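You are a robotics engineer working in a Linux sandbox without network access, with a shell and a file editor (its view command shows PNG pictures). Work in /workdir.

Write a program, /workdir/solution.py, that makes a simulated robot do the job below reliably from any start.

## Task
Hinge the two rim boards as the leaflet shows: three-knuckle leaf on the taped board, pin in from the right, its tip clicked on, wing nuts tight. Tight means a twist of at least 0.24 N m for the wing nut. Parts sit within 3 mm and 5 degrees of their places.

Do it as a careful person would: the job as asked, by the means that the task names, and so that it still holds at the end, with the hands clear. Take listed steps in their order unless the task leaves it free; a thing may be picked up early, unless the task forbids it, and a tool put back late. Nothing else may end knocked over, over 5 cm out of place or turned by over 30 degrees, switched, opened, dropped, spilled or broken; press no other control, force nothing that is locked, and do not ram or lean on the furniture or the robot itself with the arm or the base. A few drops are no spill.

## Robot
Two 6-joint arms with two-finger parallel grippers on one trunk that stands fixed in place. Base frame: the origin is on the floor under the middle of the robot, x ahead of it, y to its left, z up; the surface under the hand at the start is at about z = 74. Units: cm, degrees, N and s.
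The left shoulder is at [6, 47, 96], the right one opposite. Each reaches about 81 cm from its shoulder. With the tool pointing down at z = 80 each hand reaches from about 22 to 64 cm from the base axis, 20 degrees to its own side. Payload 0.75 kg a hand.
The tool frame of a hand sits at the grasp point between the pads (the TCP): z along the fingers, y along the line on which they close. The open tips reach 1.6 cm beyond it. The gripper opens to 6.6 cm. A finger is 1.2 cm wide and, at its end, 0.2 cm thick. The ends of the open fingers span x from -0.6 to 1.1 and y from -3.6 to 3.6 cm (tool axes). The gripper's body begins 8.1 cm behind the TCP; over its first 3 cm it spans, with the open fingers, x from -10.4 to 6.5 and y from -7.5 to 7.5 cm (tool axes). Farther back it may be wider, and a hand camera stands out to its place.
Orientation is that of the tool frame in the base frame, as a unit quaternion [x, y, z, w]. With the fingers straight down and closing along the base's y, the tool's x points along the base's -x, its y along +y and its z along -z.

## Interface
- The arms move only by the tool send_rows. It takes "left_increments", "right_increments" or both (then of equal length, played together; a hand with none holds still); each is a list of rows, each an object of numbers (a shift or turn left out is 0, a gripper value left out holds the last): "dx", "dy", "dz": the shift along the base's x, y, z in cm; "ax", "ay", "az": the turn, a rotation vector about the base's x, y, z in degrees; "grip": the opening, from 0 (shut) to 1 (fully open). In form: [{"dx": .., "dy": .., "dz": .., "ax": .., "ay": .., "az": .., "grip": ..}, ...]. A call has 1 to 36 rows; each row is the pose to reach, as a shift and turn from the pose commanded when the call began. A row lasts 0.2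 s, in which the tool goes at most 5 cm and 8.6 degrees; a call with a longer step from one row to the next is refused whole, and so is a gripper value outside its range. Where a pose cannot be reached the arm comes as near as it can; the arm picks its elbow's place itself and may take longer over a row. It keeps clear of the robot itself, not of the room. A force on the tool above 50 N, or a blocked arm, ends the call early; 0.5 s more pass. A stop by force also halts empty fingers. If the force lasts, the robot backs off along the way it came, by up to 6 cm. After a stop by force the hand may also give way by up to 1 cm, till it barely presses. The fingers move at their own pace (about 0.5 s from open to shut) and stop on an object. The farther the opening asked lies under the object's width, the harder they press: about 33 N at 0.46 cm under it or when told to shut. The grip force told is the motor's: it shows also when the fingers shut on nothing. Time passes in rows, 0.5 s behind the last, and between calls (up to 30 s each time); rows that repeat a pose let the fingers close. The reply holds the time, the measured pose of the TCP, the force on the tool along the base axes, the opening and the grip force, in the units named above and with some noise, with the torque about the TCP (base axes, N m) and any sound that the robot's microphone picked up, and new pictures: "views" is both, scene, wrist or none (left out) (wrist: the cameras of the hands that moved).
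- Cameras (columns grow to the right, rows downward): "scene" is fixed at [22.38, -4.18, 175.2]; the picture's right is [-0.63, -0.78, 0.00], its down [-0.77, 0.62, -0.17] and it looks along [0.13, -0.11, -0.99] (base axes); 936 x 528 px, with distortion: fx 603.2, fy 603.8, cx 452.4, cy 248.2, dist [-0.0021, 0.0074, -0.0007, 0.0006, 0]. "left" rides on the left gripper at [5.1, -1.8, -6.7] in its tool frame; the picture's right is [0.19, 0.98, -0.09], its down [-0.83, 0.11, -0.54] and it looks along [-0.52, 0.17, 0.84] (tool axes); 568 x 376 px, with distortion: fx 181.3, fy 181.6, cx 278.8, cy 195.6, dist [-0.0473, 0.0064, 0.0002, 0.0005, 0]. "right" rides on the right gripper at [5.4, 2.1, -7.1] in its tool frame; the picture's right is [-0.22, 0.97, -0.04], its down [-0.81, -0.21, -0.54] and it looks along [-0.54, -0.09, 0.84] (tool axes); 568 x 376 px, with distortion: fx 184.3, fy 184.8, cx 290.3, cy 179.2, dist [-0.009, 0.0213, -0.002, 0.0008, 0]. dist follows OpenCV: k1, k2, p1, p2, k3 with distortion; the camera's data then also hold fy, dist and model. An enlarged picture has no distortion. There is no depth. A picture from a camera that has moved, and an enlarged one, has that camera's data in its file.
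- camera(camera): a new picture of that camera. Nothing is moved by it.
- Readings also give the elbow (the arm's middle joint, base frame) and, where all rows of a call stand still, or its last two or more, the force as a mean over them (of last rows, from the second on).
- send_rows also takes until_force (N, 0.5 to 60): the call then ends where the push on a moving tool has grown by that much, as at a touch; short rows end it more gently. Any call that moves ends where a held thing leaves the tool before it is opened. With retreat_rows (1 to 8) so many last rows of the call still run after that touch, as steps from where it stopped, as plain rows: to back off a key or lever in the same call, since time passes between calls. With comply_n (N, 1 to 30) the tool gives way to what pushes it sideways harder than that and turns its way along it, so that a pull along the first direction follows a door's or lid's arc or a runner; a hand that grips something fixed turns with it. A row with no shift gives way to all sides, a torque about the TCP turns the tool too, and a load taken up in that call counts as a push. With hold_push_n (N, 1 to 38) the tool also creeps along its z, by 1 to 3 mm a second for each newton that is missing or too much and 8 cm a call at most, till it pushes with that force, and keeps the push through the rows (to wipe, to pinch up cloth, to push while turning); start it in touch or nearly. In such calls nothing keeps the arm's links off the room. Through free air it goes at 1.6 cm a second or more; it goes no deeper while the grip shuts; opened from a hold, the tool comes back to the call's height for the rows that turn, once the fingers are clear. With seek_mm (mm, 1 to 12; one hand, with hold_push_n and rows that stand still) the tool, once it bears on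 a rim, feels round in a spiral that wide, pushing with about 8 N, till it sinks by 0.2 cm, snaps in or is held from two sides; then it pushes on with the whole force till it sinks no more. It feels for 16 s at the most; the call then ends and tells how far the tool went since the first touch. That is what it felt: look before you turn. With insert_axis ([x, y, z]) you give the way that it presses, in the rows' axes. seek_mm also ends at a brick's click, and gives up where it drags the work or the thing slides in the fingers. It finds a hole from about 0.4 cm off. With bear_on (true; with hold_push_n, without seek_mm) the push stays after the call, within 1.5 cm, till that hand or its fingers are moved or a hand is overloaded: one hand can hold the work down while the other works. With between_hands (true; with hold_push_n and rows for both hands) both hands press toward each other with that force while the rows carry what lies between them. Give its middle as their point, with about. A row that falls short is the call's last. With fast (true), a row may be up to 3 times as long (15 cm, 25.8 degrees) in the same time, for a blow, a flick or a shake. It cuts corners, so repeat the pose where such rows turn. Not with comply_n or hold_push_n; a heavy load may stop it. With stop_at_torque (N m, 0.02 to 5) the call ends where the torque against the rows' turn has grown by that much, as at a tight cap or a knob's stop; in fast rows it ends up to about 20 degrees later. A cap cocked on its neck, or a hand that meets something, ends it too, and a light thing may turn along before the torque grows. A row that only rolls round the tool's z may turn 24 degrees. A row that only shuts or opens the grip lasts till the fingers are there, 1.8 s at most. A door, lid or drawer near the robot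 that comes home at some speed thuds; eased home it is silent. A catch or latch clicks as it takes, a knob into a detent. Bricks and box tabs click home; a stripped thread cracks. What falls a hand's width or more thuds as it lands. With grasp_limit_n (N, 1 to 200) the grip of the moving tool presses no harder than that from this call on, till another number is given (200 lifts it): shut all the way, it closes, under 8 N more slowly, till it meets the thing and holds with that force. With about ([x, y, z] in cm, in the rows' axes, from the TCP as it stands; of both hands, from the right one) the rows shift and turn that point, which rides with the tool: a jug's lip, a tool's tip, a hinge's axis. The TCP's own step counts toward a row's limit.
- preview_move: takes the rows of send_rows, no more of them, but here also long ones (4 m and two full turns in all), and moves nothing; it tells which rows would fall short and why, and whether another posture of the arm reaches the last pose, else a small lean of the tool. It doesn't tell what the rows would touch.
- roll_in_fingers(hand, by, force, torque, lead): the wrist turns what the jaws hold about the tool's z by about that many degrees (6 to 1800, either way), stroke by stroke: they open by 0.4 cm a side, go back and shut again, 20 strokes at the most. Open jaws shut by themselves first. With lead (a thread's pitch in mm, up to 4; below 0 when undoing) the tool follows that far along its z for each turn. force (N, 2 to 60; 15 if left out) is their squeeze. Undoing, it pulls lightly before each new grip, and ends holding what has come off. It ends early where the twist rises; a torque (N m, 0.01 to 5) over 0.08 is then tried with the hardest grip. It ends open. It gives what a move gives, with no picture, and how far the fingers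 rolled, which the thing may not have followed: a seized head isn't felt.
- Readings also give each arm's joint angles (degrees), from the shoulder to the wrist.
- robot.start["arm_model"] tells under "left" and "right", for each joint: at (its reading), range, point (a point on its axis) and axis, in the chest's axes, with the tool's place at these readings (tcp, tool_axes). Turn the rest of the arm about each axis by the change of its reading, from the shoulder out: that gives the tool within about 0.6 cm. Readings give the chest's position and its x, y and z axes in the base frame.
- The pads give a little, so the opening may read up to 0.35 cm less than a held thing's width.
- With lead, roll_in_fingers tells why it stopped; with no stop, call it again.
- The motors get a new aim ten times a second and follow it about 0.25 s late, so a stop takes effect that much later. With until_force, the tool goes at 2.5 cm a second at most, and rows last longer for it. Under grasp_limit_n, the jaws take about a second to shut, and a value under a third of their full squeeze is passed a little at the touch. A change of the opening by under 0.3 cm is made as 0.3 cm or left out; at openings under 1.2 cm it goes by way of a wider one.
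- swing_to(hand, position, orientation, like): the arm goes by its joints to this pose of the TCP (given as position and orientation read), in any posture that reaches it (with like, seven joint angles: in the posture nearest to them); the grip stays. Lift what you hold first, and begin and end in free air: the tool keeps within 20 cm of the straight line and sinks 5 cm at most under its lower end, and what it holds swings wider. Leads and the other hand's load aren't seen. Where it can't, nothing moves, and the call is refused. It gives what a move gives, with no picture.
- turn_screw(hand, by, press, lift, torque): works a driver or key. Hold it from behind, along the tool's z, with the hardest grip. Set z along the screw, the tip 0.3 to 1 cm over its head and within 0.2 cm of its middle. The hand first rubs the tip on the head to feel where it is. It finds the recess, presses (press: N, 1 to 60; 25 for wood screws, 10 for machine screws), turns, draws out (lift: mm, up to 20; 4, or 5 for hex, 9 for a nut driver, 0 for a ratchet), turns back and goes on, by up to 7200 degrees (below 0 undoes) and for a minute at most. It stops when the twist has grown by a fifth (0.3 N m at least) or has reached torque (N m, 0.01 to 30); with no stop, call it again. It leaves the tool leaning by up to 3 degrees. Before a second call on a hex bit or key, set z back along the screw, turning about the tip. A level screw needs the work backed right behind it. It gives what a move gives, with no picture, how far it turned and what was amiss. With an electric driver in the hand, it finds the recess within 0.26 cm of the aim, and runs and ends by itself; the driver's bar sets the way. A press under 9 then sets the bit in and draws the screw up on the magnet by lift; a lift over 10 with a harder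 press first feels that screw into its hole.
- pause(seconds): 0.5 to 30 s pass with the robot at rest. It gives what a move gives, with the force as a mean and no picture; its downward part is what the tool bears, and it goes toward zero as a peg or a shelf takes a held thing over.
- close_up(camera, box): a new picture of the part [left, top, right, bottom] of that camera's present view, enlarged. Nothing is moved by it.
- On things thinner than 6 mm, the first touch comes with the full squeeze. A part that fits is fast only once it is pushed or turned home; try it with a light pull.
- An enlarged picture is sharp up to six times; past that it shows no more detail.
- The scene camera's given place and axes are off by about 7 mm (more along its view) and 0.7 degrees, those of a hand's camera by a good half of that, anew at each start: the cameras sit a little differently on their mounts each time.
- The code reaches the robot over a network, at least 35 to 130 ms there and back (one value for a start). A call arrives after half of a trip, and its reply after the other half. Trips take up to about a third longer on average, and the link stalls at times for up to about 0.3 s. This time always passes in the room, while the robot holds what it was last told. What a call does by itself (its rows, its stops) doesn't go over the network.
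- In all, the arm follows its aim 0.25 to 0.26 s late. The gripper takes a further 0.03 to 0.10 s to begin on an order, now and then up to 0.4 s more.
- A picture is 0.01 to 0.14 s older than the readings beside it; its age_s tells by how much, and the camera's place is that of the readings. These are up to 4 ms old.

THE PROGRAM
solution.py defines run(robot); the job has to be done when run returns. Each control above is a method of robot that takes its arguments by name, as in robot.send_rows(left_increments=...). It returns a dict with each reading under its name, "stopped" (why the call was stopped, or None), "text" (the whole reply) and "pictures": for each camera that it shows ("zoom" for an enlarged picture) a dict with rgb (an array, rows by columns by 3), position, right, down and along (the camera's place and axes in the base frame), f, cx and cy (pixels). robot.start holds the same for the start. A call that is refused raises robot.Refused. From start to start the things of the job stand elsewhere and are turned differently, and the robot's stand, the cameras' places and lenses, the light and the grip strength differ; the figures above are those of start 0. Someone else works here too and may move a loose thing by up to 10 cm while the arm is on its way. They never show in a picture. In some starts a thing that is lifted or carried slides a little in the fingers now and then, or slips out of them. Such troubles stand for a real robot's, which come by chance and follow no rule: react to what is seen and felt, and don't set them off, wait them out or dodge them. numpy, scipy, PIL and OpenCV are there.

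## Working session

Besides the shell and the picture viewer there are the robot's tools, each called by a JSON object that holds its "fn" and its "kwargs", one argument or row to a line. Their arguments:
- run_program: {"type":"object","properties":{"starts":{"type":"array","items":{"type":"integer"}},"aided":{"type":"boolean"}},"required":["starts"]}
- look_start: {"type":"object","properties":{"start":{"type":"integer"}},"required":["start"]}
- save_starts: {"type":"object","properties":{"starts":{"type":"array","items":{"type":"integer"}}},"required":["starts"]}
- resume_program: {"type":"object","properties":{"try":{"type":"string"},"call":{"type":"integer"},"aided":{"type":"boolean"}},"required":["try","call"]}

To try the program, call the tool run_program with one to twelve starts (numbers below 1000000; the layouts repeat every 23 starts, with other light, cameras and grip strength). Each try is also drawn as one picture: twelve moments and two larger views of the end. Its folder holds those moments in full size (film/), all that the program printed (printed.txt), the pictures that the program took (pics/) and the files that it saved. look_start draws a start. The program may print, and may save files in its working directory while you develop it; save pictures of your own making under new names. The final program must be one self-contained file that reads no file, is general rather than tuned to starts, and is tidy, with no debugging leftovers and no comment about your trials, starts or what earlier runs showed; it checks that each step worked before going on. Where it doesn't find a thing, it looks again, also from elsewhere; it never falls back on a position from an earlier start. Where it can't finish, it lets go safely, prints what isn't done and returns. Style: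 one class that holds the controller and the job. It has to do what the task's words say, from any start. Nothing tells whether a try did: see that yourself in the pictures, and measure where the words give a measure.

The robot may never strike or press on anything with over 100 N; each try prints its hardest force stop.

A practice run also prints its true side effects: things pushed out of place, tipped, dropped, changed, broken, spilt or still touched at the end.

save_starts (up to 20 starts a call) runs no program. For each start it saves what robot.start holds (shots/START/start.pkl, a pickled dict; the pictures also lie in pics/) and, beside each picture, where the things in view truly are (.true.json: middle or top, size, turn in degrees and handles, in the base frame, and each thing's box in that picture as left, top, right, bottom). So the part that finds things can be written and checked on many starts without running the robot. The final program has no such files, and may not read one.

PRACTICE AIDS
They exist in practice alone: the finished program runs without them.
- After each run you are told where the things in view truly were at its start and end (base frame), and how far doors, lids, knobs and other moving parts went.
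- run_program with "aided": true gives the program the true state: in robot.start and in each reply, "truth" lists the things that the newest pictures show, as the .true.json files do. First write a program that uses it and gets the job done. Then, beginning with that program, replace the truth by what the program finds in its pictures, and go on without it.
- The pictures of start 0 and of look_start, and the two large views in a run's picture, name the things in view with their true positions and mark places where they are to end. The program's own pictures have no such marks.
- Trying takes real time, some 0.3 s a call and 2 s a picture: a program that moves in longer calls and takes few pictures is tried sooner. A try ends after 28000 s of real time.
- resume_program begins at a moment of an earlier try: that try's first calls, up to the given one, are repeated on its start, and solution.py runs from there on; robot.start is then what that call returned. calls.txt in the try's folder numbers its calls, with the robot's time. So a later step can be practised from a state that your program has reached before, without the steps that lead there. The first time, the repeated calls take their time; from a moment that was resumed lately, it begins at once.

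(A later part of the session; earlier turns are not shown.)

```bash
cd /workdir && cat src/30_vision.py src/40_base.py
```

```text
# ---------------------------------------------------------------- vision


def make_view(picture):
    """A picture with its lens and the pose of its camera as the robot reads it."""
    pose = np.eye(4)
    pose[:3] = np.array([picture[key] for key in ("right", "down", "along", "position")]).T
    return SimpleNamespace(rgb=np.float32(picture["rgb"]), f=picture["f"], pose=pose,
                           centre=np.array([picture["cx"], picture["cy"]]), blockers=[])


def project(view, points):
    """Pixels of points given in the camera's frame."""
    return view.centre + view.f * points[..., :2] / np.maximum(points[..., 2:], 0.05)


def sample(image, pixels):
    return cv2.remap(image, np.float32(pixels), None, cv2.INTER_LINEAR,
                     borderMode=cv2.BORDER_REPLICATE)


def hidden(points, eye, solids, margin):
    """Which points the solids, grown by margin, hide from the eye."""
    out = np.zeros(len(points), bool)
    for _, planes in solids:
        room = margin - planes[:, :3] @ eye - planes[:, 3]
        rate = (points - eye) @ planes[:, :3].T + 1e-12
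        reach = room / rate
        enter = np.where(rate < 0, reach, 0).max(axis=1)
        leave = np.where(rate > 0, reach, 1).min(axis=1)
        out |= np.maximum(enter, 0) < np.minimum(leave, 1)
    return out


def outline(view, shape, pose, count=300):
    """Visible edge points (shape's frame) and their normals in the picture.

    pose is that of the shape in the camera's frame; so are those of view.blockers.
    """
    eye = inv(pose)[:3, 3]
    lines = list(shape.marks)
    for corners, planes in shape.solids:
        ahead = -planes[np.argmax(planes[:, :3] @ eye + planes[:, 3]), :3]
        rays = corners - eye
        flat = rays @ np.linalg.svd(ahead[None])[2][1:].T / (rays @ ahead)[:, None]
        order = cv2.convexHull(np.float32(flat - flat.mean(axis=0)), returnPoints=False)[:, 0]
        lines.append(corners[np.r_[order, order[0]]])
    starts = np.vstack([line[:-1] for line in lines])
    steps = np.vstack([np.diff(line, axis=0) for line in lines])
    run = np.r_[0, np.cumsum(norm(steps, axis=1))]
    places = np.interp((np.arange(count) + 0.5) / count * run[-1], run, np.arange(len(run)))
    which = places.astype(int)
    points = starts[which] + (places - which)[:, None] * steps[which]
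    seen = apply(pose, points)
    pixels = project(view, seen)
    along = project(view, apply(pose, points + 0.01 * steps[which])) - pixels
    normals = along[:, ::-1] * (1, -1) / (norm(along, axis=1)[:, None] + 1e-12)
    keep = (seen[:, 2] > 1) & ~hidden(points, eye, shape.solids, -0.01)
    keep &= ((pixels > 4) & (pixels < np.array(view.rgb.shape[1::-1]) - 5)).all(axis=1)
    for other, place, margin in view.blockers:
        back = inv(place)
        keep &= ~hidden(apply(back, seen), back[:3, 3], other.solids, margin)
    return points[keep], normals[keep]


def contrast(step, level):
    """Relative colour steps, with changes of hue counted above those that shadows make."""
    ratio = step / (level + 12)
    grey = ratio.mean(axis=-1, keepdims=True)
    return 0.6 * grey + 1.6 * (ratio - grey)


def edges_across(view, pixels, normals, reach):
    """Offsets and strengths (0 to 1) of the edges on the normals, within reach pixels."""
    offsets = np.arange(-reach - 3, reach + 4)
    spots = pixels[:, None] + offsets[:, None] * normals[:, None]
    aside = (normals[:, ::-1] * (1, -1))[:, None]
    strip = sum(sample(view.rgb, spots + k * aside) for k in (-2.4, -1.2, 0, 1.2, 2.4)) / 5
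    strip = cv2.GaussianBlur(strip, (7, 1), 1.0)
    slope = norm(strip[:, 3:-1] - strip[:, 1:-3], axis=2)
    before, after = strip[:, 1:-5], strip[:, 5:-1]
    size = norm(contrast(after - before, (after + before) / 2), axis=2)
    low, mid, high = slope[:, :-2], slope[:, 1:-1], slope[:, 2:]
    peak = (mid > low) & (mid >= high)
    fine = np.where(peak, 0.5 * (low - high) / np.minimum(low - 2 * mid + high, -1e-6), 0)
    floor = 0.05 + 2 * np.percentile(size, 30)
    return offsets[3:-3] + fine, peak * size ** 3 / (size ** 3 + floor ** 3)


def fit_edges(items, spread, reaches=(16, 10, 6, 4, 3, 3)):
    """Fit parameters so that outlines lie on edges.

    items are (view, shape, place, count), where place(parameters) is the shape's pose in
    the camera's frame; spread is how far each parameter is expected to lie from zero.
    Gives the parameters, their covariance and each item's share of outline on an edge.
    """
    spread = np.array(spread, float)
    unit = np.eye(len(spread))
    x = np.zeros(len(spread))
    normal, support = unit, []
    for reach in reaches:
        slopes, offsets, strengths, owners = [], [], [], []
        for index, (view, shape, place, count) in enumerate(items):
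            points, normals = outline(view, shape, place(x * spread), count)
            if len(points) < 3:
                continue
            pixels = project(view, apply(place(x * spread), points))
            moved = [project(view, apply(place((x + 1e-3 * e) * spread), points)) for e in unit]
            slopes.append(((np.array(moved) - pixels) * normals).sum(axis=2).T / 1e-3)
            offset, strength = edges_across(view, pixels, normals, int(reach) + 3)
            offsets.append(offset)
            strengths.append(strength)
            owners.append(np.full(len(points), index))
        if not slopes:
            return x, np.diag(spread ** 2), np.zeros(len(items))
        slopes, offsets, strengths = np.vstack(slopes), np.vstack(offsets), np.vstack(strengths)
        owners, rows, step = np.concatenate(owners), np.arange(len(slopes)), 0 * x
        for width in reach * np.array([0.7, 0.5, 0.4, 0.33]):
            votes = strengths / (1 + ((offsets - (slopes @ step)[:, None]) / width) ** 2) ** 2
            best = votes.argmax(axis=1)
            weights = votes[rows, best] / (1 + 0.5 * reach) ** 2
            normal = slopes.T @ (weights[:, None] * slopes) + unit
            step = np.linalg.solve(normal, slopes.T @ (weights * offsets[rows, best]) - x)
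        x = x + step
        near = np.abs(offsets - (slopes @ step)[:, None]) < 0.6 * reach
        hits = (strengths * near).max(axis=1)
        support = [hits[owners == i].sum() / max((owners == i).sum(), 0.15 * item[3])
                   for i, item in enumerate(items)]
    return x * spread, inv(normal) * np.outer(spread, spread), np.array(support)


def edge_field(image):
    """Per pixel, the doubled direction of the edge, as long as the edge is certain."""
    image = cv2.GaussianBlur(image, (0, 0), 0.7)
    gx, gy = (contrast(cv2.Sobel(image, -1, *axis) / 4, image) for axis in ((1, 0), (0, 1)))
    xx, yy, xy = (gx * gx).sum(axis=2), (gy * gy).sum(axis=2), (gx * gy).sum(axis=2)
    field = np.dstack([xx - yy, 2 * xy]) / (xx + yy + 0.12 ** 2)[..., None]
    return cv2.GaussianBlur(field, (0, 0), 0.7)


def search(view, shape, poses, radius, cell, keep=1):
    """Slide each pose (base frame) level by up to radius; the best (score, pose) pairs."""
    corners = apply(poses[0], corners_of(shape))
    middle = np.r_[poses[0][:2, 3], np.median(corners[:, 2])]
    eye, back = view.pose[:3, 3], inv(view.pose)

    def on_plane(pixels):
        rays = np.c_[(pixels - view.centre) / view.f, np.ones(len(pixels))] @ back[:3, :3]
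        spots = eye + rays * (middle[2] - eye[2]) / np.minimum(rays[:, 2:], -0.05)
        return (spots - middle)[:, :2] / cell

    pad = int(1.6 * norm(corners - middle, axis=1).max() / cell) + 3
    half = int(radius / cell)
    ticks = np.arange(-half - pad, half + pad + 1) * cell
    grid = middle + np.dstack([*np.meshgrid(ticks, ticks), np.zeros((len(ticks),) * 2)])
    image, covered = from_above(view, grid, cell)
    field = edge_field(image) * covered[..., None]
    best = np.zeros((2 * half + 1,) * 2, np.float32)
    winner = np.zeros(best.shape, int)
    for index, pose in enumerate(poses):
        points, normals = outline(view, shape, back @ pose, 240)
        drawn = project(view, apply(back @ pose, points))
        spots = on_plane(drawn)
        along = on_plane(drawn + normals[:, ::-1] * (1, -1)) - spots
        twice = 2 * np.arctan2(along[:, 0], -along[:, 1])
        inside = (np.abs(spots) < pad).all(axis=1)
        columns, rows = (np.round(spots[inside]).astype(int) + pad).T
        template = np.zeros((2 * pad + 1, 2 * pad + 1, 2), np.float32)
        np.add.at(template, (rows, columns), np.c_[np.cos(twice), np.sin(twice)][inside])
        score = cv2.matchTemplate(field, template, cv2.TM_CCORR) / max(len(points), 60)
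        winner[score > best] = index
        best = np.maximum(best, score)
    rows, columns = np.nonzero((best == cv2.dilate(best, np.ones((9, 9)))) & (best > 0.05))
    order = np.argsort(-best[rows, columns])[:keep]
    return [(best[r, c], shift((c - half) * cell, (r - half) * cell) @ poses[winner[r, c]])
            for r, c in zip(rows[order], columns[order])]



def from_above(view, points, cell):
    """The picture's colours at a grid of points, and which of them it covers."""
    seen = apply(inv(view.pose), points)
    pixels = project(view, seen)
    inside = ((pixels > 2) & (pixels < np.array(view.rgb.shape[1::-1]) - 3)).all(axis=-1)
    blur = 0.35 * cell * view.f / np.median(seen[inside][:, 2]) if inside.any() else 1
    return sample(cv2.GaussianBlur(view.rgb, (0, 0), max(0.3, blur)), pixels), inside


def hue(rgb):
    """Two colour ratios that do not change with brightness."""
    return np.diff(np.log(rgb + 6), axis=-1)


def colour_of(view, shape, pose):
    """The median colour over a shape's first body."""
    corners = shape.solids[0][0]
    points = np.array([corners.mean(axis=0) * (1 - k) + corners * k for k in (0.2, 0.4, 0.6, 0.8)])
    return np.median(sample(view.rgb, project(view, apply(inv(view.pose) @ pose, points))), (0, 1))


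# ---------------------------------------------------------------- maps of the table

CELL = 0.2
GRID = np.dstack(np.meshgrid(np.arange(14, 82, CELL), np.arange(-60, 52, CELL), [0], indexing="ij"))


def cells(points):
    index = np.round((np.asarray(points)[..., :2] - GRID[0, 0, :2]) / CELL).astype(np.int32)
    return np.clip(index, 0, np.array(GRID.shape[:2]) - 1)


def lookup(chart, points):
    index = cells(points)
    return chart[index[..., 0], index[..., 1]]


def footprint(points):
    mask = np.zeros(GRID.shape[:2], np.uint8)
    return cv2.fillConvexPoly(mask, cv2.convexHull(np.int32(cells(points)[:, ::-1])), 1) > 0


def grown(chart, radius):
    size = 2 * round(radius / CELL) + 1
    disc = cv2.getStructuringElement(cv2.MORPH_ELLIPSE, (size, size))
    return cv2.dilate(np.float32(chart), disc).astype(chart.dtype)

# ---------------------------------------------------------------- the job


class StageHinge:
    """The controller of the two arms and the job they do."""

    def __init__(self, robot):
        self.robot = robot
        self.state = robot.start
        self.lenses = robot.start["pictures"]
        self.scene_pose = make_view(self.lenses["scene"]).pose
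        self.arms = [self.make_arm(hand) for hand in HANDS]
        self.left, self.right = self.arms
        self.board = self.table = self.table_colour = None
        self.loose, self.fitted, self.ghosts = [], [], []
        self.bare = np.zeros(GRID.shape[:2], bool)
        self.heights = self.ceiling = np.full(GRID.shape[:2], 85.0, np.float32)
        self.resize(1.0)

    def make_arm(self, hand):
        start = self.robot.start
        arm = SimpleNamespace(name=hand, aim=None, errors=np.zeros(9), load=None, parked=False)
        arm.side = 1 if hand == "left" else -1
        arm.shoulder = np.add(start["chest position"], start["arm_model"][hand]["point"][1])
        arm.told_mount = inv(self.reading(arm)) @ make_view(self.lenses[hand]).pose
        arm.mount = arm.told_mount
        arm.drag = np.zeros((2, 6))
        arm.fingers_seen = None
        return arm

    def resize(self, size):
        self.size = size
        self.shapes = {"board": board_shape(size), "leaf3": leaf_shape(size, 3),
                       "leaf2": leaf_shape(size, 2), "pin": pin_shape(size),
                       "tip": tip_shape(size), "nut": nut_shape(size)}

    # ------------------------------------------------------------ where the hands are

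    def reading(self, arm):
        pose = shift(*self.state[arm.name + "_position"])
        pose[:3, :3] = Rotation.from_quat(self.state[arm.name + "_orientation"]).as_matrix()
        return pose

    def joints(self, arm):
        return inverse(arm.shoulder, self.reading(arm))

    def width(self, arm):
        return self.state[arm.name + "_gripper_width"]

    @staticmethod
    def joint_errors(arm, q, errors):
        """True minus read joint angles: fixed offsets, and sag under the links' weight."""
        pose, slope = forward(arm.shoulder, q), np.zeros(6)
        for joint, sag in zip((1, 3, 4), errors[6:]):
            lower = forward(arm.shoulder, q + np.eye(6)[joint])[2, 3] - pose[2, 3]
            slope[joint] = -sag * lower
        return errors[:6] + slope

    def true_pose(self, arm, q):
        return forward(arm.shoulder, q + self.joint_errors(arm, q, arm.errors))

    def tool(self, arm):
        return self.true_pose(arm, self.joints(arm))

    def solve(self, arm, pose):
        """The joint readings at which the tool truly has this pose."""
        q = inverse(arm.shoulder, pose)
        if np.isnan(q).any():
            raise RuntimeError(f"the {arm.name} hand does not reach that far")
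        return q - self.joint_errors(arm, q - arm.errors[:6], arm.errors)

    # ------------------------------------------------------------ motion

    @staticmethod
    def lags(arm, q):
        """Joint readings minus commands at rest, after a rising and after a falling command."""
        lean, droop = np.radians([q[1], q[1] + q[2] - 90])
        lever = 6 * np.cos(lean) + 30 * np.sin(lean) + 18 * np.cos(droop) + 1
        return arm.drag + [[-0.1, 0.017 * lever - 0.4, 0.15, 0, 0, 0],
                           [0.1, 0.053 * lever + 0.6, 0.75, 0, 0, 0]]

    def take_aim(self, arm):
        """Make the commanded pose known again, by commanding the arm to stay where it is."""
        if arm.aim is None:
            aim = self.joints(arm) - self.lags(arm, self.joints(arm)).mean(axis=0)
            pose = forward(arm.shoulder, aim)
            self.state = self.robot.swing_to(
                hand=arm.name, position=pose[:3, 3].tolist(),
                orientation=Rotation.from_matrix(pose[:3, :3]).as_quat().tolist())
            arm.aim = aim

    def play(self, moves, grip=None, **options):
        """Play (arm, joint commands) pairs together, a row for each command; False if cut short."""
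        for first in range(0, len(moves[0][1]), 36):
            rows = {}
            for arm, path in moves:
                start = forward(arm.shoulder, arm.aim)
                changes = [gap(start, forward(arm.shoulder, q)) for q in path[first:first + 36]]
                extra = {} if grip is None else {"grip": float(np.clip(grip / OPEN, 0, 1))}
< truncated lines 327-337 >
...urn True

    def commands(self, arm, route, pace):
        """Commands that take the joints along a route, each joint led by its lag."""
        self.take_aim(arm)
        q, aim, path = self.joints(arm), arm.aim, []
        anchor, sense = q, np.zeros(6)
        for goal in route:
            going = np.abs(goal - anchor) > 0.1
            sense = np.where(going, np.sign(goal - anchor), sense)
            anchor = np.where(going, goal, anchor)
            rising, falling = self.lags(arm, goal)
            lag = (rising + falling + sense * (rising - falling)) / 2
            if np.abs(q - lag - aim).max() > 0.7:
                path += self.steps(arm, aim, q - lag, 1.0)
                aim = q - lag
            path += self.steps(arm, aim, goal - lag, pace)
            q, aim = goal, goal - lag
        return path

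    @staticmethod
    def steps(arm, start, end, pace):
        """Evenly spaced joint commands, each within pace times the longest row."""
        rates = [jacobian(arm.shoulder, start + t * (end - start)) @ (end - start)
                 for t in (0, 0.5, 1)]
        rows = max(max(norm(rate[:3]) / 4.5, norm(rate[3:]) / 7.8) for rate in rates)
        return list(np.linspace(start, end, int(rows / pace) + 2)[1:])

    def follow(self, arm, route, pace=1.0, **options):
        path = self.commands(arm, route, pace)
        return self.play([(arm, path + path[-1:] * 2)], **options)

    def glide(self, arm, goal, pace=0.4, **options):
        """Move the tool along a straight line."""
        start = self.tool(arm)
        change = gap(start, goal)
        count = int(max(norm(change[:3]) / 4.4, norm(change[3:]) / 7.6) / pace) + 1
        route = [self.solve(arm, nudged(start, change * (i + 1) / count)) for i in range(count)]
        return self.follow(arm, route, pace, **options)

    def trim(self, arm, miss, point, within):
        """Shift a point of the tool a little, while the sticky shoulder stays where it is.

        Commanded turns are followed in coarse steps, so the command only shifts: the turn
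        that the other joints make is taken back inside the shoulder's friction band.
        """
        self.take_aim(arm)
        q = self.joints(arm)
        rising, falling = self.lags(arm, q)
        lag, slopes = q - arm.aim, jacobian(arm.shoulder, arm.aim)
        truly = jacobian(arm.shoulder, q + arm.errors[:6], point)[:3] * [1, 0, 1, 1, 1, 1]
        system = np.vstack([truly / np.c_[list(within)], 1e3 * slopes[3:]])
        for free in ([0, 1, 3, 4, 5], range(6)):
            step, slack = np.zeros(6), np.zeros(6)
            step[free] = np.linalg.lstsq(system[:, free], np.r_[0.8 * miss / within, 0, 0, 0])[0]
            if norm((truly @ step - 0.8 * miss) / within) < 0.6:
                break
        for joint, least in ((0, 0.02), (2, 0.05)):
            if abs(step[joint]) > least:
                way = np.sign(step[joint])
                edge = rising[joint] if way > 0 else falling[joint]
                slack[joint] = 0.6 * way * max(0, way * (lag[joint] - edge))
        step[free] -= np.linalg.lstsq(system[:, free], np.r_[0, 0, 0, system[3:] @ slack])[0]
        aim = inverse(arm.shoulder, shift(*slopes[:3] @ (step + slack))
                      @ forward(arm.shoulder, arm.aim))
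        if not rising[1] + 0.25 < q[1] - aim[1] < falling[1] - 0.25:
            aim = arm.aim + step + slack
            aim[1] = q[1] - (rising[1] + falling[1]) / 2
        return self.play([(arm, [aim] * 2)])

    def settle(self, arm, target, point=FINGER_END, within=(0.05, 0.05, 0.2), tries=20):
        """Bring a point of the tool to within so much of a target, along each axis."""
        for i in range(tries):
            miss = target - apply(self.tool(arm), point)
            if norm(miss / within) < 1:
                return i
            self.trim(arm, miss * min(1, 0.6 / norm(miss)), point, within)
        return tries

    def grip(self, arm, width, **options):
        self.take_aim(arm)
        self.play([(arm, [arm.aim] * 3)], grip=width, **options)
        return self.width(arm)

    def travel(self, arm, goal, **options):
        """Go by the joints to a pose, lifting the hand and its load over what is in the way."""
        start, end = self.joints(arm), self.solve(arm, goal)
        route = np.array([start] + self.steps(arm, start, end, 0.6 if arm.load else 0.85))
        points = np.vstack(hand_points(self.width(arm)))
        if arm.load:
            points = np.vstack([points, apply(arm.load.hold, corners_of(self.shapes[arm.load.kind]))])
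        spots = apply(np.array([self.true_pose(arm, q) for q in route]), points)
        lever = np.radians(norm((spots - arm.shoulder)[..., :2], axis=-1))
        need = ((lookup(self.ceiling, spots) - spots[..., 2]) / lever).max(axis=1).clip(0, 20)
        lift = np.minimum(np.maximum.accumulate(need), np.maximum.accumulate(need[::-1])[::-1])
        route = np.vstack([route - np.outer(lift, np.eye(6)[1]), end])
        if not self.follow(arm, route, **options):
            return False
        last, q = end - route[-3:-1][int(lift[-1] > 0)], self.joints(arm)
        surprise = q - arm.aim - self.lags(arm, q)
        arm.drag += 0.2 * np.clip(surprise, -0.6, 0.6) * [last > 0.5, last < -0.5]
        return True

    def other(self, arm):
        return self.right if arm is self.left else self.left

    def shaded(self, arm, q, points):
        """Which points an arm in this posture hides from the scene camera."""
        eye = self.scene_pose[:3, 3]
        centres, radii = arm_balls(arm.shoulder, q)
        along = (points - eye) @ (centres - eye).T / norm(points - eye, axis=-1, keepdims=True)
        return ((along > 0) & (norm(centres - eye, axis=1) ** 2 - along ** 2 < radii ** 2)).any(-1)

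    def park(self, arm):
        """Fold an arm away, to where it hides the least of the table."""
        if not arm.parked:
            table = box(range(28, 68, 3), range(-36, 36, 3), [75])
            poses = [shift(*arm.shoulder) @ turn(z=-arm.side * bearing) @ pointing((21, 0, z), 0, 0)
                     for z in (2, -5) for bearing in (0, 20, 40, 55)]
            self.travel(arm, min(poses, key=lambda pose: self.shaded(
                arm, inverse(arm.shoulder, pose), table).sum()))
            arm.parked = True

    # ------------------------------------------------------------ pictures

    def photo(self, arm, target, radius):
        """An enlarged picture round a point, by an arm's camera or (None) the scene camera."""
        name = arm.name if arm else "scene"
        lens = self.lenses[name]
        x, y, z = apply(inv(self.tool(arm) @ arm.mount if arm else self.scene_pose), target)
        size, z = np.array(lens["rgb"].shape[1::-1]), max(z, 1.0)
        bend = 1 + lens.get("dist", [0])[0] * min(1.5, (x * x + y * y) / (z * z))
        half = size * np.clip(radius * lens["f"] / z / size[1], 1 / 12, 0.45)
        middle = np.array([lens["cx"], lens["cy"]]) + lens["f"] * bend * np.array([x, y]) / z
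        middle = np.clip(middle, half, size - half - 1)
        reply = self.robot.close_up(camera=name, box=np.r_[middle - half, middle + half].tolist())
        view = make_view(reply["pictures"]["zoom"])
        view.pose = self.tool(arm) @ arm.mount if arm else self.scene_pose
        for other in self.arms:
            view.blockers.append((finger_shape(self.width(other)),
                                  inv(view.pose) @ self.tool(other), 0.08))
        return view

    @staticmethod
    def refit(views, shape, pose, spread, reaches=(16, 10, 6, 4, 3, 3), count=300):
        """A shape's pose fitted to pictures: the pose, its covariance and its support."""
        items = [(view, shape, lambda x, back=inv(view.pose): back @ nudged(pose, x), count)
                 for view in views]
        change, covariance, support = fit_edges(items, spread, reaches)
        return nudged(pose, change), covariance, support.max()

    # ------------------------------------------------------------ calibration

    def spot_board(self, arm):
        """Look for the blue tape, and for the outline of the boards round it."""
        top = 77.5
        view = self.photo(arm, (50, 0, top), 45)
        red, green, blue = np.moveaxis(cv2.GaussianBlur(view.rgb, (0, 0), 1), 2, 0)
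        mask = np.uint8((blue > 1.1 * red + 4) & (green > 0.95 * red))
        _, _, stats, centres = cv2.connectedComponentsWithStats(mask)
        for index in 1 + np.argsort(-stats[1:, cv2.CC_STAT_AREA])[:3]:
            ray = view.pose[:3, :3] @ np.r_[(centres[index] - view.centre) / view.f, 1]
            tape = view.pose[:3, 3] + ray * (top - view.pose[2, 3]) / ray[2]
            if stats[index, cv2.CC_STAT_AREA] < 25 or norm(tape[:2]) > 90:
                continue
            near = self.photo(arm, tape - (8, 0, 0), 16)
            poses = [shift(*tape) @ shift(-8) @ turn(z=yaw) for yaw in range(-60, 61, 3)]
            _, pose, size = max(((*hit, size) for size in np.arange(0.9, 1.15, 0.03)
                                 for hit in search(near, board_shape(size), poses, 9, 0.3)),
                                key=lambda hit: hit[0], default=(0, poses[0], 1))
            change, _, support = fit_edges(
                [(near, board_shape(size), lambda x: inv(near.pose) @ nudged(pose, x)
                  @ np.diag([1 + x[6]] * 3 + [1]), 500)], [1, 1, 0.2, 2, 2, 3, 0.02])
            if support[0] > 0.55:
                pose = nudged(pose, change)
                self.board = shift(*pose[:3, 3]) @ turn(z=heading(pose[:, 0]))
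                self.resize(size * (1 + change[6]))
                return True
        return False

    def find_board(self):
        for arm in self.arms:
            self.park(arm)
        if self.spot_board(None):
            return
        for arm in self.arms:
            self.travel(arm, pointing((38, arm.side * 12, 108), 0, 10))
            if self.spot_board(arm):
                return
            self.park(arm)
        raise RuntimeError("the boards were not found")

    def sight_board(self, arm, rough):
        """The boards' pose as this arm's camera sees it now, with covariance and support."""
        shape = self.shapes["board"]
        view = self.photo(arm, self.board[:3, 3], 14)
        guesses = [self.board]
        if rough:
            poses = [self.board @ turn(z=yaw) for yaw in (0, -3, 3, -6, 6, -9, 9)]
            guesses += [pose for lift in (0, -1.5, 1.5) for _, pose
                        in search(view, shape, shift(z=lift) @ poses, 5, 0.35, keep=2)]
        fits = [self.refit([view], shape, guess, [1, 1, 1, 3, 3, 3], reaches, 600)
                for guess in guesses
                for reaches in ((40, 25, 16, 10, 6, 4, 3, 3), (14, 10, 6, 4, 3, 3))]
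        return view, *max(fits, key=lambda fit: fit[2])

    def calibrate(self):
        """Find the joints' errors, the cameras' places and the kit's size from board views."""
        sights, guess = [], (self.board, self.size)
        for arm in self.arms:
            self.park(self.other(arm))
            views = []
            for back, side, height, swing, tilt, roll in (
                    (14, 0, 17, 0, 8, 0), (10, 0, 12, 0, 15, 0), (4, 0, 12, 20, 32, 30),
                    (2, 0, 12, 0, 30, 100), (0, 0, 9, 0, 35, 160), (0, 0, 9, 25, 38, 180),
                    (20, 12, 12, -35, 5, 0), (20, -12, 12, 35, 5, 0), (4, 0, 12, -20, 32, -30),
                    (2, 0, 12, 0, 30, -100), (0, 0, 9, -25, 38, 180), (2, 0, 18, 0, 35, -160)):
                bearing = heading(self.board[:3, 3] - arm.shoulder)
                spot = self.board[:3, 3] + apply(turn(z=bearing), (-back, side, height))
                pose = pointing(spot, bearing + swing, tilt, roll)
                while norm(apply(pose, (0, 0, -HAND)) - arm.shoulder) > 58:
                    pose = shift(*apply(turn(z=bearing), (-1, 0, 0))) @ pose
                if joint_room(self.solve(arm, pose)) < 0:
                    continue
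                self.travel(arm, pose)
                view, seen, covariance, support = self.sight_board(arm, len(views) < 4)
                if support > 0.6:
                    views.append(view)
                    covariance = 4 * covariance + np.diag([0.03] * 3 + [0.12] * 3) ** 2
                    sights.append((arm, self.joints(arm), inv(view.pose) @ seen, self.size,
                                   inv(np.linalg.cholesky(covariance))))
                    self.adjust(sights, *guess)
            if len(views) < 5:
                raise RuntimeError(f"the {arm.name} camera does not see the boards")
            self.measure_fingers(arm)
            for _ in range(2):
                misfits = self.adjust(sights, *guess)
                sights = [sight for sight, misfit in zip(sights, misfits) if misfit < 6]
        self.sights = sights

    def measure_fingers(self, arm):
        """Find the fingertips in the hand camera's frame."""
        shots = []
        for width in (1.5, 4, OPEN):
            shape = finger_shape(self.grip(arm, width))
            view = self.photo(arm, apply(self.tool(arm), (0.5, 0, 0.5)), 1.2 + width / 3)
            view.blockers = []
            shots.append((view, shape))
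        best = 0.5
        for mount in (shift(z=z) @ arm.mount for z in (0, -0.3, 0.3)):
            change, _, support = fit_edges(
                [(*shot, lambda x: inv(nudged(mount, x)), 400) for shot in shots],
                [0.2] * 3 + [0.3] * 3, (45, 30, 20, 13, 8, 5, 3, 3))
            if support.mean() > best:
                best = support.mean()
                arm.fingers_seen = apply(inv(nudged(mount, change)), FINGER_END)

    def adjust(self, sights, board, size):
        """Fit the arms' errors and the boards' pose and size; gives each sight's misfit."""
        spread = np.r_[[0.7, 0.7, 0.7, 3, 3, 3, 0.3, 1, 1] * 2, [0.4] * 12, 2, 2, 1, 3, 0.02]

        def misfit(x):
            values = x * spread
            self.board = nudged(board, np.r_[values[30:33], 0, 0, values[33]])
            self.size = size + values[34]
            rows = [x]
            for index, arm in enumerate(self.arms):
                arm.errors = values[9 * index:][:9]
                arm.mount = nudged(arm.told_mount, values[18 + 6 * index:])
                if arm.fingers_seen is not None:
                    rows.append((apply(arm.mount, arm.fingers_seen) - FINGER_END) / 0.015)
            for arm, q, seen, assumed, weight in sights:
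                seen = shift(*seen[:3, 3] * (self.size / assumed - 1)) @ seen
                row = weight @ gap(self.board, self.true_pose(arm, q) @ arm.mount @ seen)
                rows.append(row / (1 + row @ row / 25) ** 0.25)
            return rows

        best = least_squares(lambda x: np.concatenate(misfit(x)), 0 * spread, method="lm", ftol=1e-4)
        rows = misfit(best.x)
        self.resize(self.size)
        return norm(rows[-len(sights):], axis=1)
```

```bash
cd /workdir && sed -n 92,116p src/40_base.py; cat src/50_find.py src/60_plan.py src/70_handle.py
```

```text
    def play(self, moves, grip=None, **options):
        """Play (arm, joint commands) pairs together, a row for each command; False if cut short."""
        for first in range(0, len(moves[0][1]), 36):
            rows = {}
            for arm, path in moves:
                start = forward(arm.shoulder, arm.aim)
                changes = [gap(start, forward(arm.shoulder, q)) for q in path[first:first + 36]]
                extra = {} if grip is None else {"grip": float(np.clip(grip / OPEN, 0, 1))}
                rows[arm.name + "_increments"] = [
                    dict(zip(("dx", "dy", "dz", "ax", "ay", "az"), change.tolist()), **extra)
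                    for change in changes]
            self.state = self.robot.send_rows(**rows, **options)
            whole = not self.state["stopped"] and "out of reach" not in self.state["text"]
            for arm, path in moves:
                arm.aim = path[first:first + 36][-1] if whole else None
                arm.parked = False
            if not whole:
                return False
        return True

    def commands(self, arm, route, pace):
        """Commands that take the joints along a route, each joint led by its lag."""
        self.take_aim(arm)
        q, aim, path = self.joints(arm), arm.aim, []

    def align_scene(self):
        """Correct the scene camera's place, so that it agrees with the hands about the boards."""
        for arm in self.arms:
            self.park(arm)
        view, seen, _, support = self.sight_board(None, True)
        if support > 0.45:
            seen = self.refit([view], self.shapes["board"], shift(*seen[:3, 3])
                              @ turn(z=heading(seen[:, 0])), [1, 1, 1, 0.01, 0.01, 1])[0]
            self.scene_pose = self.board @ inv(seen) @ self.scene_pose
        self.table = self.board[2, 3] - BOARD[2] * self.size

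    # ------------------------------------------------------------ finding the parts

    def middle(self, kind, pose):
        corners = corners_of(self.shapes[kind])
        return apply(pose, (corners.min(axis=0) + corners.max(axis=0)) / 2)

    def like_table(self, rgb):
        light = np.log((rgb.sum(axis=-1) + 10) / (self.table_colour.sum() + 10))
        alike = norm(hue(rgb) - hue(self.table_colour), axis=-1) < 0.16 + 0.12 * np.abs(light)
        return alike & (light < 0.55) & (light > -0.9)

    def map_table(self, views, hidden_cells):
        """Mark the cells in which pictures by one camera show the bare table."""
        grid = GRID + UP * self.table
        x, y, _ = np.moveaxis(apply(inv(self.board), grid), 2, 0)
        around = (x > -19) & (x < 9) & (np.abs(y) < 20) & ((np.abs(y) > 9) | (x < -12))
        tops = [(image, covered & ~hidden_cells)
                for image, covered in (from_above(view, grid, CELL) for view in views)]
        colours = np.vstack([image[covered & around] for image, covered in tops])
        if len(colours):
            self.table_colour = np.median(colours, axis=0)
            for image, covered in tops:
                self.bare |= covered & self.like_table(image) & (norm(edge_field(image), axis=2) < 0.3)

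    def likeness(self, view, kind, pose):
        """How well the colours on and round an outline suit the part, from -1 to 1."""
        shape = self.shapes[kind]
        yellow = -hue(colour_of(view, shape, pose)).sum()
        if kind not in ("pin", "tip"):
            return np.clip((0.9 - yellow) / 0.4, -1, 1)
        middle = apply(pose, (0, 0, -0.9))
        alone = lookup(self.bare, ring(2.3, 0) + middle).mean()
        return np.clip(min((yellow - 0.9) / 0.4, 2 * alone - (0.7 if kind == "tip" else 0)), -1, 1)

    def candidates(self, view, kind, spot, radius, keep):
        """Places near a spot where a part may lie, by its outline and its colours."""
        step, cell, lifts = {"nut": (12, 0.12, [0]), "tip": (15, 0.12, [0]),
                             "pin": (4, 0.2, [0.7])}.get(kind, (6, 0.22, [1.8, 0]))
        found = []
        for lift, stance in product(lifts, stances(kind, self.size)):
            poses = [shift(*spot[:2], self.table + lift) @ turn(z=yaw) @ stance
                     for yaw in range(0, 360, step)]
            for score, pose in search(view, self.shapes[kind], poses, radius, cell, keep):
                x, y, _ = apply(inv(self.board), self.middle(kind, pose))
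                if x > -30 and (x < 13 or x < 20 and abs(y) > 12):
                    score += 0.15 * self.likeness(view, kind, pose)
                    found.append(SimpleNamespace(kind=kind, pose=pose, score=score))
        return sorted(found, key=lambda part: -part.score)

    def survey(self, close):
        """List the loose parts anew, by the scene camera or, from close by, the hands' cameras."""
        for arm in self.arms:
            self.park(arm)
        shots = [(self.photo(None, spot, 18), spot)
                 for spot in box((36, 60), (-40, -16, 8, 32), [self.table])]
        shade = [self.shaded(arm, self.joints(arm), GRID + UP * self.table) for arm in self.arms]
        self.bare &= shade[0] | shade[1]
        self.map_table([view for view, _ in shots], shade[0] | shade[1])
        for arm in self.arms if close else ():
            views = []
            for x, y in ((-17, 2), (-15, 21), (2, 14), (3, 28)):
                spot = np.r_[apply(self.board, (x, arm.side * y, 0))[:2], self.table]
                if self.look_at(arm, spot, 17):
                    views.append(self.photo(arm, spot, 16))
                    shots.append((views[-1], spot))
            self.map_table(views, False)
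            self.park(arm)
        self.loose = []
        for kind, count, least in KIT:
            count -= sum(part.kind == kind for part in self.fitted)
            found = [part for view, spot in shots if count
                     for part in self.candidates(view, kind, spot, 13, 10)]
            for part in sorted(found, key=lambda part: -part.score):
                if count and part.score > least and not self.explained(part):
                    self.loose.append(part)
                    count -= 1
        self.chart()

    def explained(self, part):
        """Whether a candidate is where another part lies, or where a close look found none."""
        middle = self.middle(part.kind, part.pose)
        for other in self.loose + self.fitted:
            if lookup(grown(footprint(apply(other.pose, corners_of(self.shapes[other.kind]))), 0.4),
                      middle):
                return True
        return any(kind == part.kind and norm(spot - middle) < 1 for kind, spot in self.ghosts)

    def chart(self, without=None):
        """Heights that the fingers must clear, and the wider ones for the hand and for travel."""
        clutter = ~self.bare
        heights = np.full(clutter.shape, self.table, np.float32)
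        things = self.loose + self.fitted + [SimpleNamespace(kind="board", pose=self.board)]
        for thing in things:
            shape = self.shapes[thing.kind]
            clutter &= ~grown(footprint(apply(thing.pose, corners_of(shape))), 1.4)
            for corners, _ in shape.solids if thing is not without else ():
                corners = apply(thing.pose, corners)
                heights = np.maximum(heights, footprint(corners) * np.float32(corners[:, 2].max()))
        clutter = grown(~grown(~clutter, 0.6), 0.6)
        behind = apply(inv(self.board), GRID)[..., 0] - 11
        self.heights = np.maximum(heights, np.float32(self.table + 2.0 * clutter))
        tall = np.float32(self.table + clutter * np.clip(3.2 + 2 * behind, 3.2, 16))
        self.ceiling = grown(np.maximum(heights, tall), 1.6) + 0.9

    def find(self, kind):
        for attempt in range(4):
            known = [part for part in self.loose if part.kind == kind]
            if known:
                return known[0]
            if attempt == 2:
                self.ghosts = []
            if attempt < 3:
                self.survey(close=attempt > 0)
        raise RuntimeError(f"no loose {NAMES[kind]} was found")

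    def look_at(self, arm, spot, distance, away=None):
        """Point an open hand at a spot from a distance, so that its camera sees it well."""
        bearing = heading(spot - arm.shoulder)
        poses = np.array([pointing(spot, bearing + swing, tilt, roll) @ shift(-x, 0, -distance)
                          for swing in (0, -25, 25) for tilt in range(0, 51, 10)
                          for roll in range(-150, 181, 30) for x in (0, -0.3 * distance)])
        rays = apply(poses, [arm.mount[:3, 3]])[:, 0] - spot
        costs = self.pose_costs(arm, poses, OPEN, UP) + 3 * norm(rays[:, :2], axis=1) / rays[:, 2]
        if np.isinf(costs.min()):
            return False
        self.park(self.other(arm))
        return self.travel(arm, poses[costs.argmin()], grip=OPEN)

    def sight(self, arm, part, radius):
        """Measure where a loose part lies, looking up to radius from where it was."""
        shape, middle = self.shapes[part.kind], self.middle(part.kind, part.pose)
        extent = norm(np.ptp(corners_of(shape), axis=0)) / 2
        view = self.photo(arm, middle, extent + radius + 0.5)
        lift = np.array([0, 0, part.pose[2, 3]])
        guesses = [part.pose] + [pose for _, pose in search(view, shape, [
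            nudged(part.pose, np.r_[0, 0, 0, 0, 0, yaw]) for yaw in (0, -4, 4)], radius, 0.1)]
        guesses += [other.pose for other in self.candidates(view, part.kind, middle, radius, 2)[:3]]
        fits = [self.refit([view], shape, guess, [0.3, 0.3, 0.3, 3, 3, 8]) for guess in guesses]
        pose, _, support = max(fits, key=lambda fit: fit[2])
        log('sight', part.kind, [round(float(f[2]), 2) for f in fits], gap(part.pose, pose), 'h', pose[2, 3] - self.table, pose[2, :3]); show(view, [(shape, pose)], part.kind)  # DEV
        if support > 0.5:
            part.pose = pose
        return support > 0.5

    # ------------------------------------------------------------ planning

    def pose_costs(self, arm, poses, widths, away):
        """How awkward tool poses are, if the hand comes from away; infinite if impossible."""
        costs = np.full(poses.shape[:-2], np.inf)
        live = poses[..., 2, 2] < -0.62
        poses, widths = poses[live], np.broadcast_to(widths, live.shape)[live]
        q, q_away = (inverse(arm.shoulder, shift(*offset) @ poses) - arm.errors[:6]
                     for offset in ((0, 0, 0), away))
        room = np.minimum(joint_room(q), joint_room(q_away))
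        reached = (room > 0) & (np.abs(q - q_away).max(axis=1) < 70)
        live[live] = reached
        poses = poses[reached]
        fingers, body = (apply(poses, points) for points in hand_points(widths[reached]))
        touch = (fingers[..., 2] - lookup(self.heights, fingers)).min(axis=1)
        clear = (body[..., 2] - lookup(self.ceiling, body)).min(axis=1)
        costs[live] = np.where((touch > -0.06) & (clear > 0), 8 / (room[reached] + 3)
                               + 0.5 / (np.abs(clear) + 0.5) + 2 * (1 + poses[:, 2, 2]), np.inf)
        return costs

    def grip_costs(self, kind, places, away, margin):
        """For each place of a part, arm and grip: the least cost, and which spin has it."""
        grips = grips_for(kind, self.size)
        poses = places[:, None, None] @ spins(kind)[:, None] @ grips.poses
        widths = np.minimum(grips.widths + margin, OPEN)
        costs = np.stack([self.pose_costs(arm, poses, widths, away) for arm in self.arms], axis=1)
        return costs.min(axis=2) + grips.costs / 2, costs.argmin(axis=2)

    def stops(self, part):
        """Free places where a part can be put down to be taken anew."""
        x, y, _ = np.moveaxis(apply(inv(self.board), GRID), 2, 0)
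        free = (self.heights < self.table + 0.1) & (x > -21) & (x < 8) & (y > -23) & (y < 26)
        room = cv2.distanceTransform(np.uint8(free), cv2.DIST_L2, 5) * CELL
        spots = []
        for wish in ((34, 0), (36, -14), (36, 14), (30, -24), (44, -20), (40, 0), (42, 20)):
            merit = np.minimum(room, 6) - 0.25 * norm(GRID[..., :2] - wish, axis=2) - 99 * (room < 2.6)
            for spot in spots:
                merit -= 99 * (norm(GRID[..., :2] - spot[:2], axis=2) < 4)
            if merit.max() > -50:
                spots.append(GRID.reshape(-1, 3)[merit.argmax()] + UP * self.table)
        if part.kind.startswith("leaf"):
            spots.append(apply(part.pose, (2.2 * self.size, 0, 0)))
        places = np.array([shift(*spot) @ turn(z=yaw) @ stance for spot in spots
                           for stance in stances(part.kind, self.size)[:1 + (part.kind == "nut")]
                           for yaw in range(0, 360, 15)]).reshape(-1, 4, 4)
        corners = corners_of(self.shapes[part.kind])
        hull = box(*np.linspace(corners.min(axis=0), corners.max(axis=0), 7).T)
        points = apply(places, hull)
        under = lookup(grown(self.heights, 0.6), points).max(axis=1)
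        return places[under < np.maximum(points[..., 2].min(axis=1), self.table) + 0.5]

    def plan(self, part, seats, away):
        """The first move of the cheapest way to a seat: arm, grip, width, and stop if any."""
        self.chart(without=part)
        kind, grips = part.kind, grips_for(part.kind, self.size)
        (here,), (spin,) = self.grip_costs(kind, part.pose[None], 3 * UP, 0.7)
        final = self.grip_costs(kind, seats, away, 0.4)[0].min(axis=0)
        total, drops = (here + final)[None], [None]
        if total.min() > REGRIP:
            stops = self.stops(part)
            retake = self.grip_costs(kind, stops, 3 * UP, 1.4)[0]
            rocks = (0, -10, 10, -20, 20) if kind in ("nut", "tip") else (0,)
            drops = np.array([stops @ turn(y=rock) for rock in rocks])
            lowest = apply(drops, corners_of(self.shapes[kind]))[..., 2].min(axis=-1)
            drops[..., 2, 3] += lowest[0] - lowest
            leave = np.array([self.grip_costs(kind, places, 3 * UP, 1.4)[0] + REGRIP + (rock / 20) ** 2
                              for places, rock in zip(drops, rocks)])
            rest = final
            for _ in range(3):
                onward = leave + (retake + rest).min(axis=(1, 2))[:, None, None]
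                rest = np.minimum(final, onward.min(axis=(0, 1), initial=np.inf))
            total = np.concatenate([total, here + onward.reshape(-1, *here.shape)])
            drops = [None, *drops.reshape(-1, 4, 4)]
        stop, hand, grip = np.unravel_index(total.argmin(), total.shape)
        return SimpleNamespace(cost=total.min(), arm=self.arms[hand], stop=drops[stop],
                               grip=spins(kind)[spin[hand, grip]] @ grips.poses[grip],
                               width=grips.widths[grip])

    # ------------------------------------------------------------ taking and putting down

    def load_pose(self, arm):
        return self.tool(arm) @ arm.load.hold

    def rise(self, arm, height=3.0, **options):
        self.glide(arm, shift(z=height) @ self.tool(arm), 0.25, **options)

    def lower(self, arm, goal, point=FINGER_END, within=0.07):
        """Come straight down to a pose, with a stop just above it to correct the aim."""
        self.glide(arm, shift(z=0.7) @ goal, 0.25)
        self.settle(arm, apply(goal, point) + 0.7 * UP, point, (within, within, 0.3), 5)
        self.glide(arm, goal, 0.08)

    def check_load(self, arm):
        """Measure how the load sits in the fingers; False if it is not there."""
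        load = arm.load
        shape = self.shapes[load.kind]
        if self.width(arm) < 0.12:
            return False
        extent = norm(np.ptp(corners_of(shape), axis=0)) / 2
        pose = self.load_pose(arm)
        view = self.photo(arm, self.middle(load.kind, pose), extent + 0.3)
        pivot = self.tool(arm) @ shift(*FINGER_END - 0.3 * UP)
        best = (pose, None, 0)
        for slid, turned in product((0, 0.25, -0.25), (0, 7, -7, 15, -15)):
            guess = pivot @ shift(z=slid) @ turn(y=turned) @ inv(pivot) @ pose
            best = max(best, self.refit([view], shape, guess, [0.1] * 3 + [3] * 3,
                                        (24, 16, 10, 6, 4, 4, 4)), key=lambda fit: fit[2])
            if best[2] > 0.7:
                break
        log('load', load.kind, self.width(arm), best[2], gap(load.hold, inv(self.tool(arm)) @ best[0])); show(view, [(shape, best[0])], 'load')  # DEV
        load.hold = inv(self.tool(arm)) @ best[0]
        return best[2] > 0.4

    def pick(self, move, part):
        arm = move.arm
        opening = min(move.width + 1.0, OPEN)
        self.travel(arm, shift(z=3) @ part.pose @ move.grip, grip=OPEN)
        before = part.pose
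        if not self.sight(arm, part, 0.8) or norm(gap(before, part.pose) / ([1] * 3 + [12] * 3)) > 1:
            return False
        goal = part.pose @ move.grip
        self.grip(arm, opening)
        self.lower(arm, goal)
        self.settle(arm, apply(goal, FINGER_END), within=(0.1, 0.1, 0.08), tries=4)
        log('at grip', gap(goal @ shift(*FINGER_END), self.tool(arm) @ shift(*FINGER_END)))  # DEV
        self.grip(arm, 0)
        hold = inv(self.tool(arm)) @ part.pose
        hold[1, 3] -= apply(hold @ move.grip, FINGER_END)[1]
        arm.load = SimpleNamespace(kind=part.kind, hold=hold, width=move.width)
        self.loose = [other for other in self.loose if other is not part]
        self.rise(arm)
        if self.check_load(arm):
            return True
        arm.load = None
        return False

    def let_go(self, arm, margin=1.0):
        """Open the fingers gently; the part as it was held last."""
        part = SimpleNamespace(kind=arm.load.kind, pose=self.load_pose(arm), score=1)
        width, arm.load = self.width(arm), None
        self.grip(arm, width + 0.1)
        self.grip(arm, width + margin)
        return part

    def put_down(self, arm, stop):
        goal = stop @ inv(arm.load.hold)
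        self.travel(arm, shift(z=3) @ goal)
        self.lower(arm, shift(z=-0.1) @ goal, within=0.3)
        log('at drop', gap(stop, self.load_pose(arm)))  # DEV
        self.loose.insert(0, self.let_go(arm, 1.3))
        self.rise(arm)
        self.chart()
```

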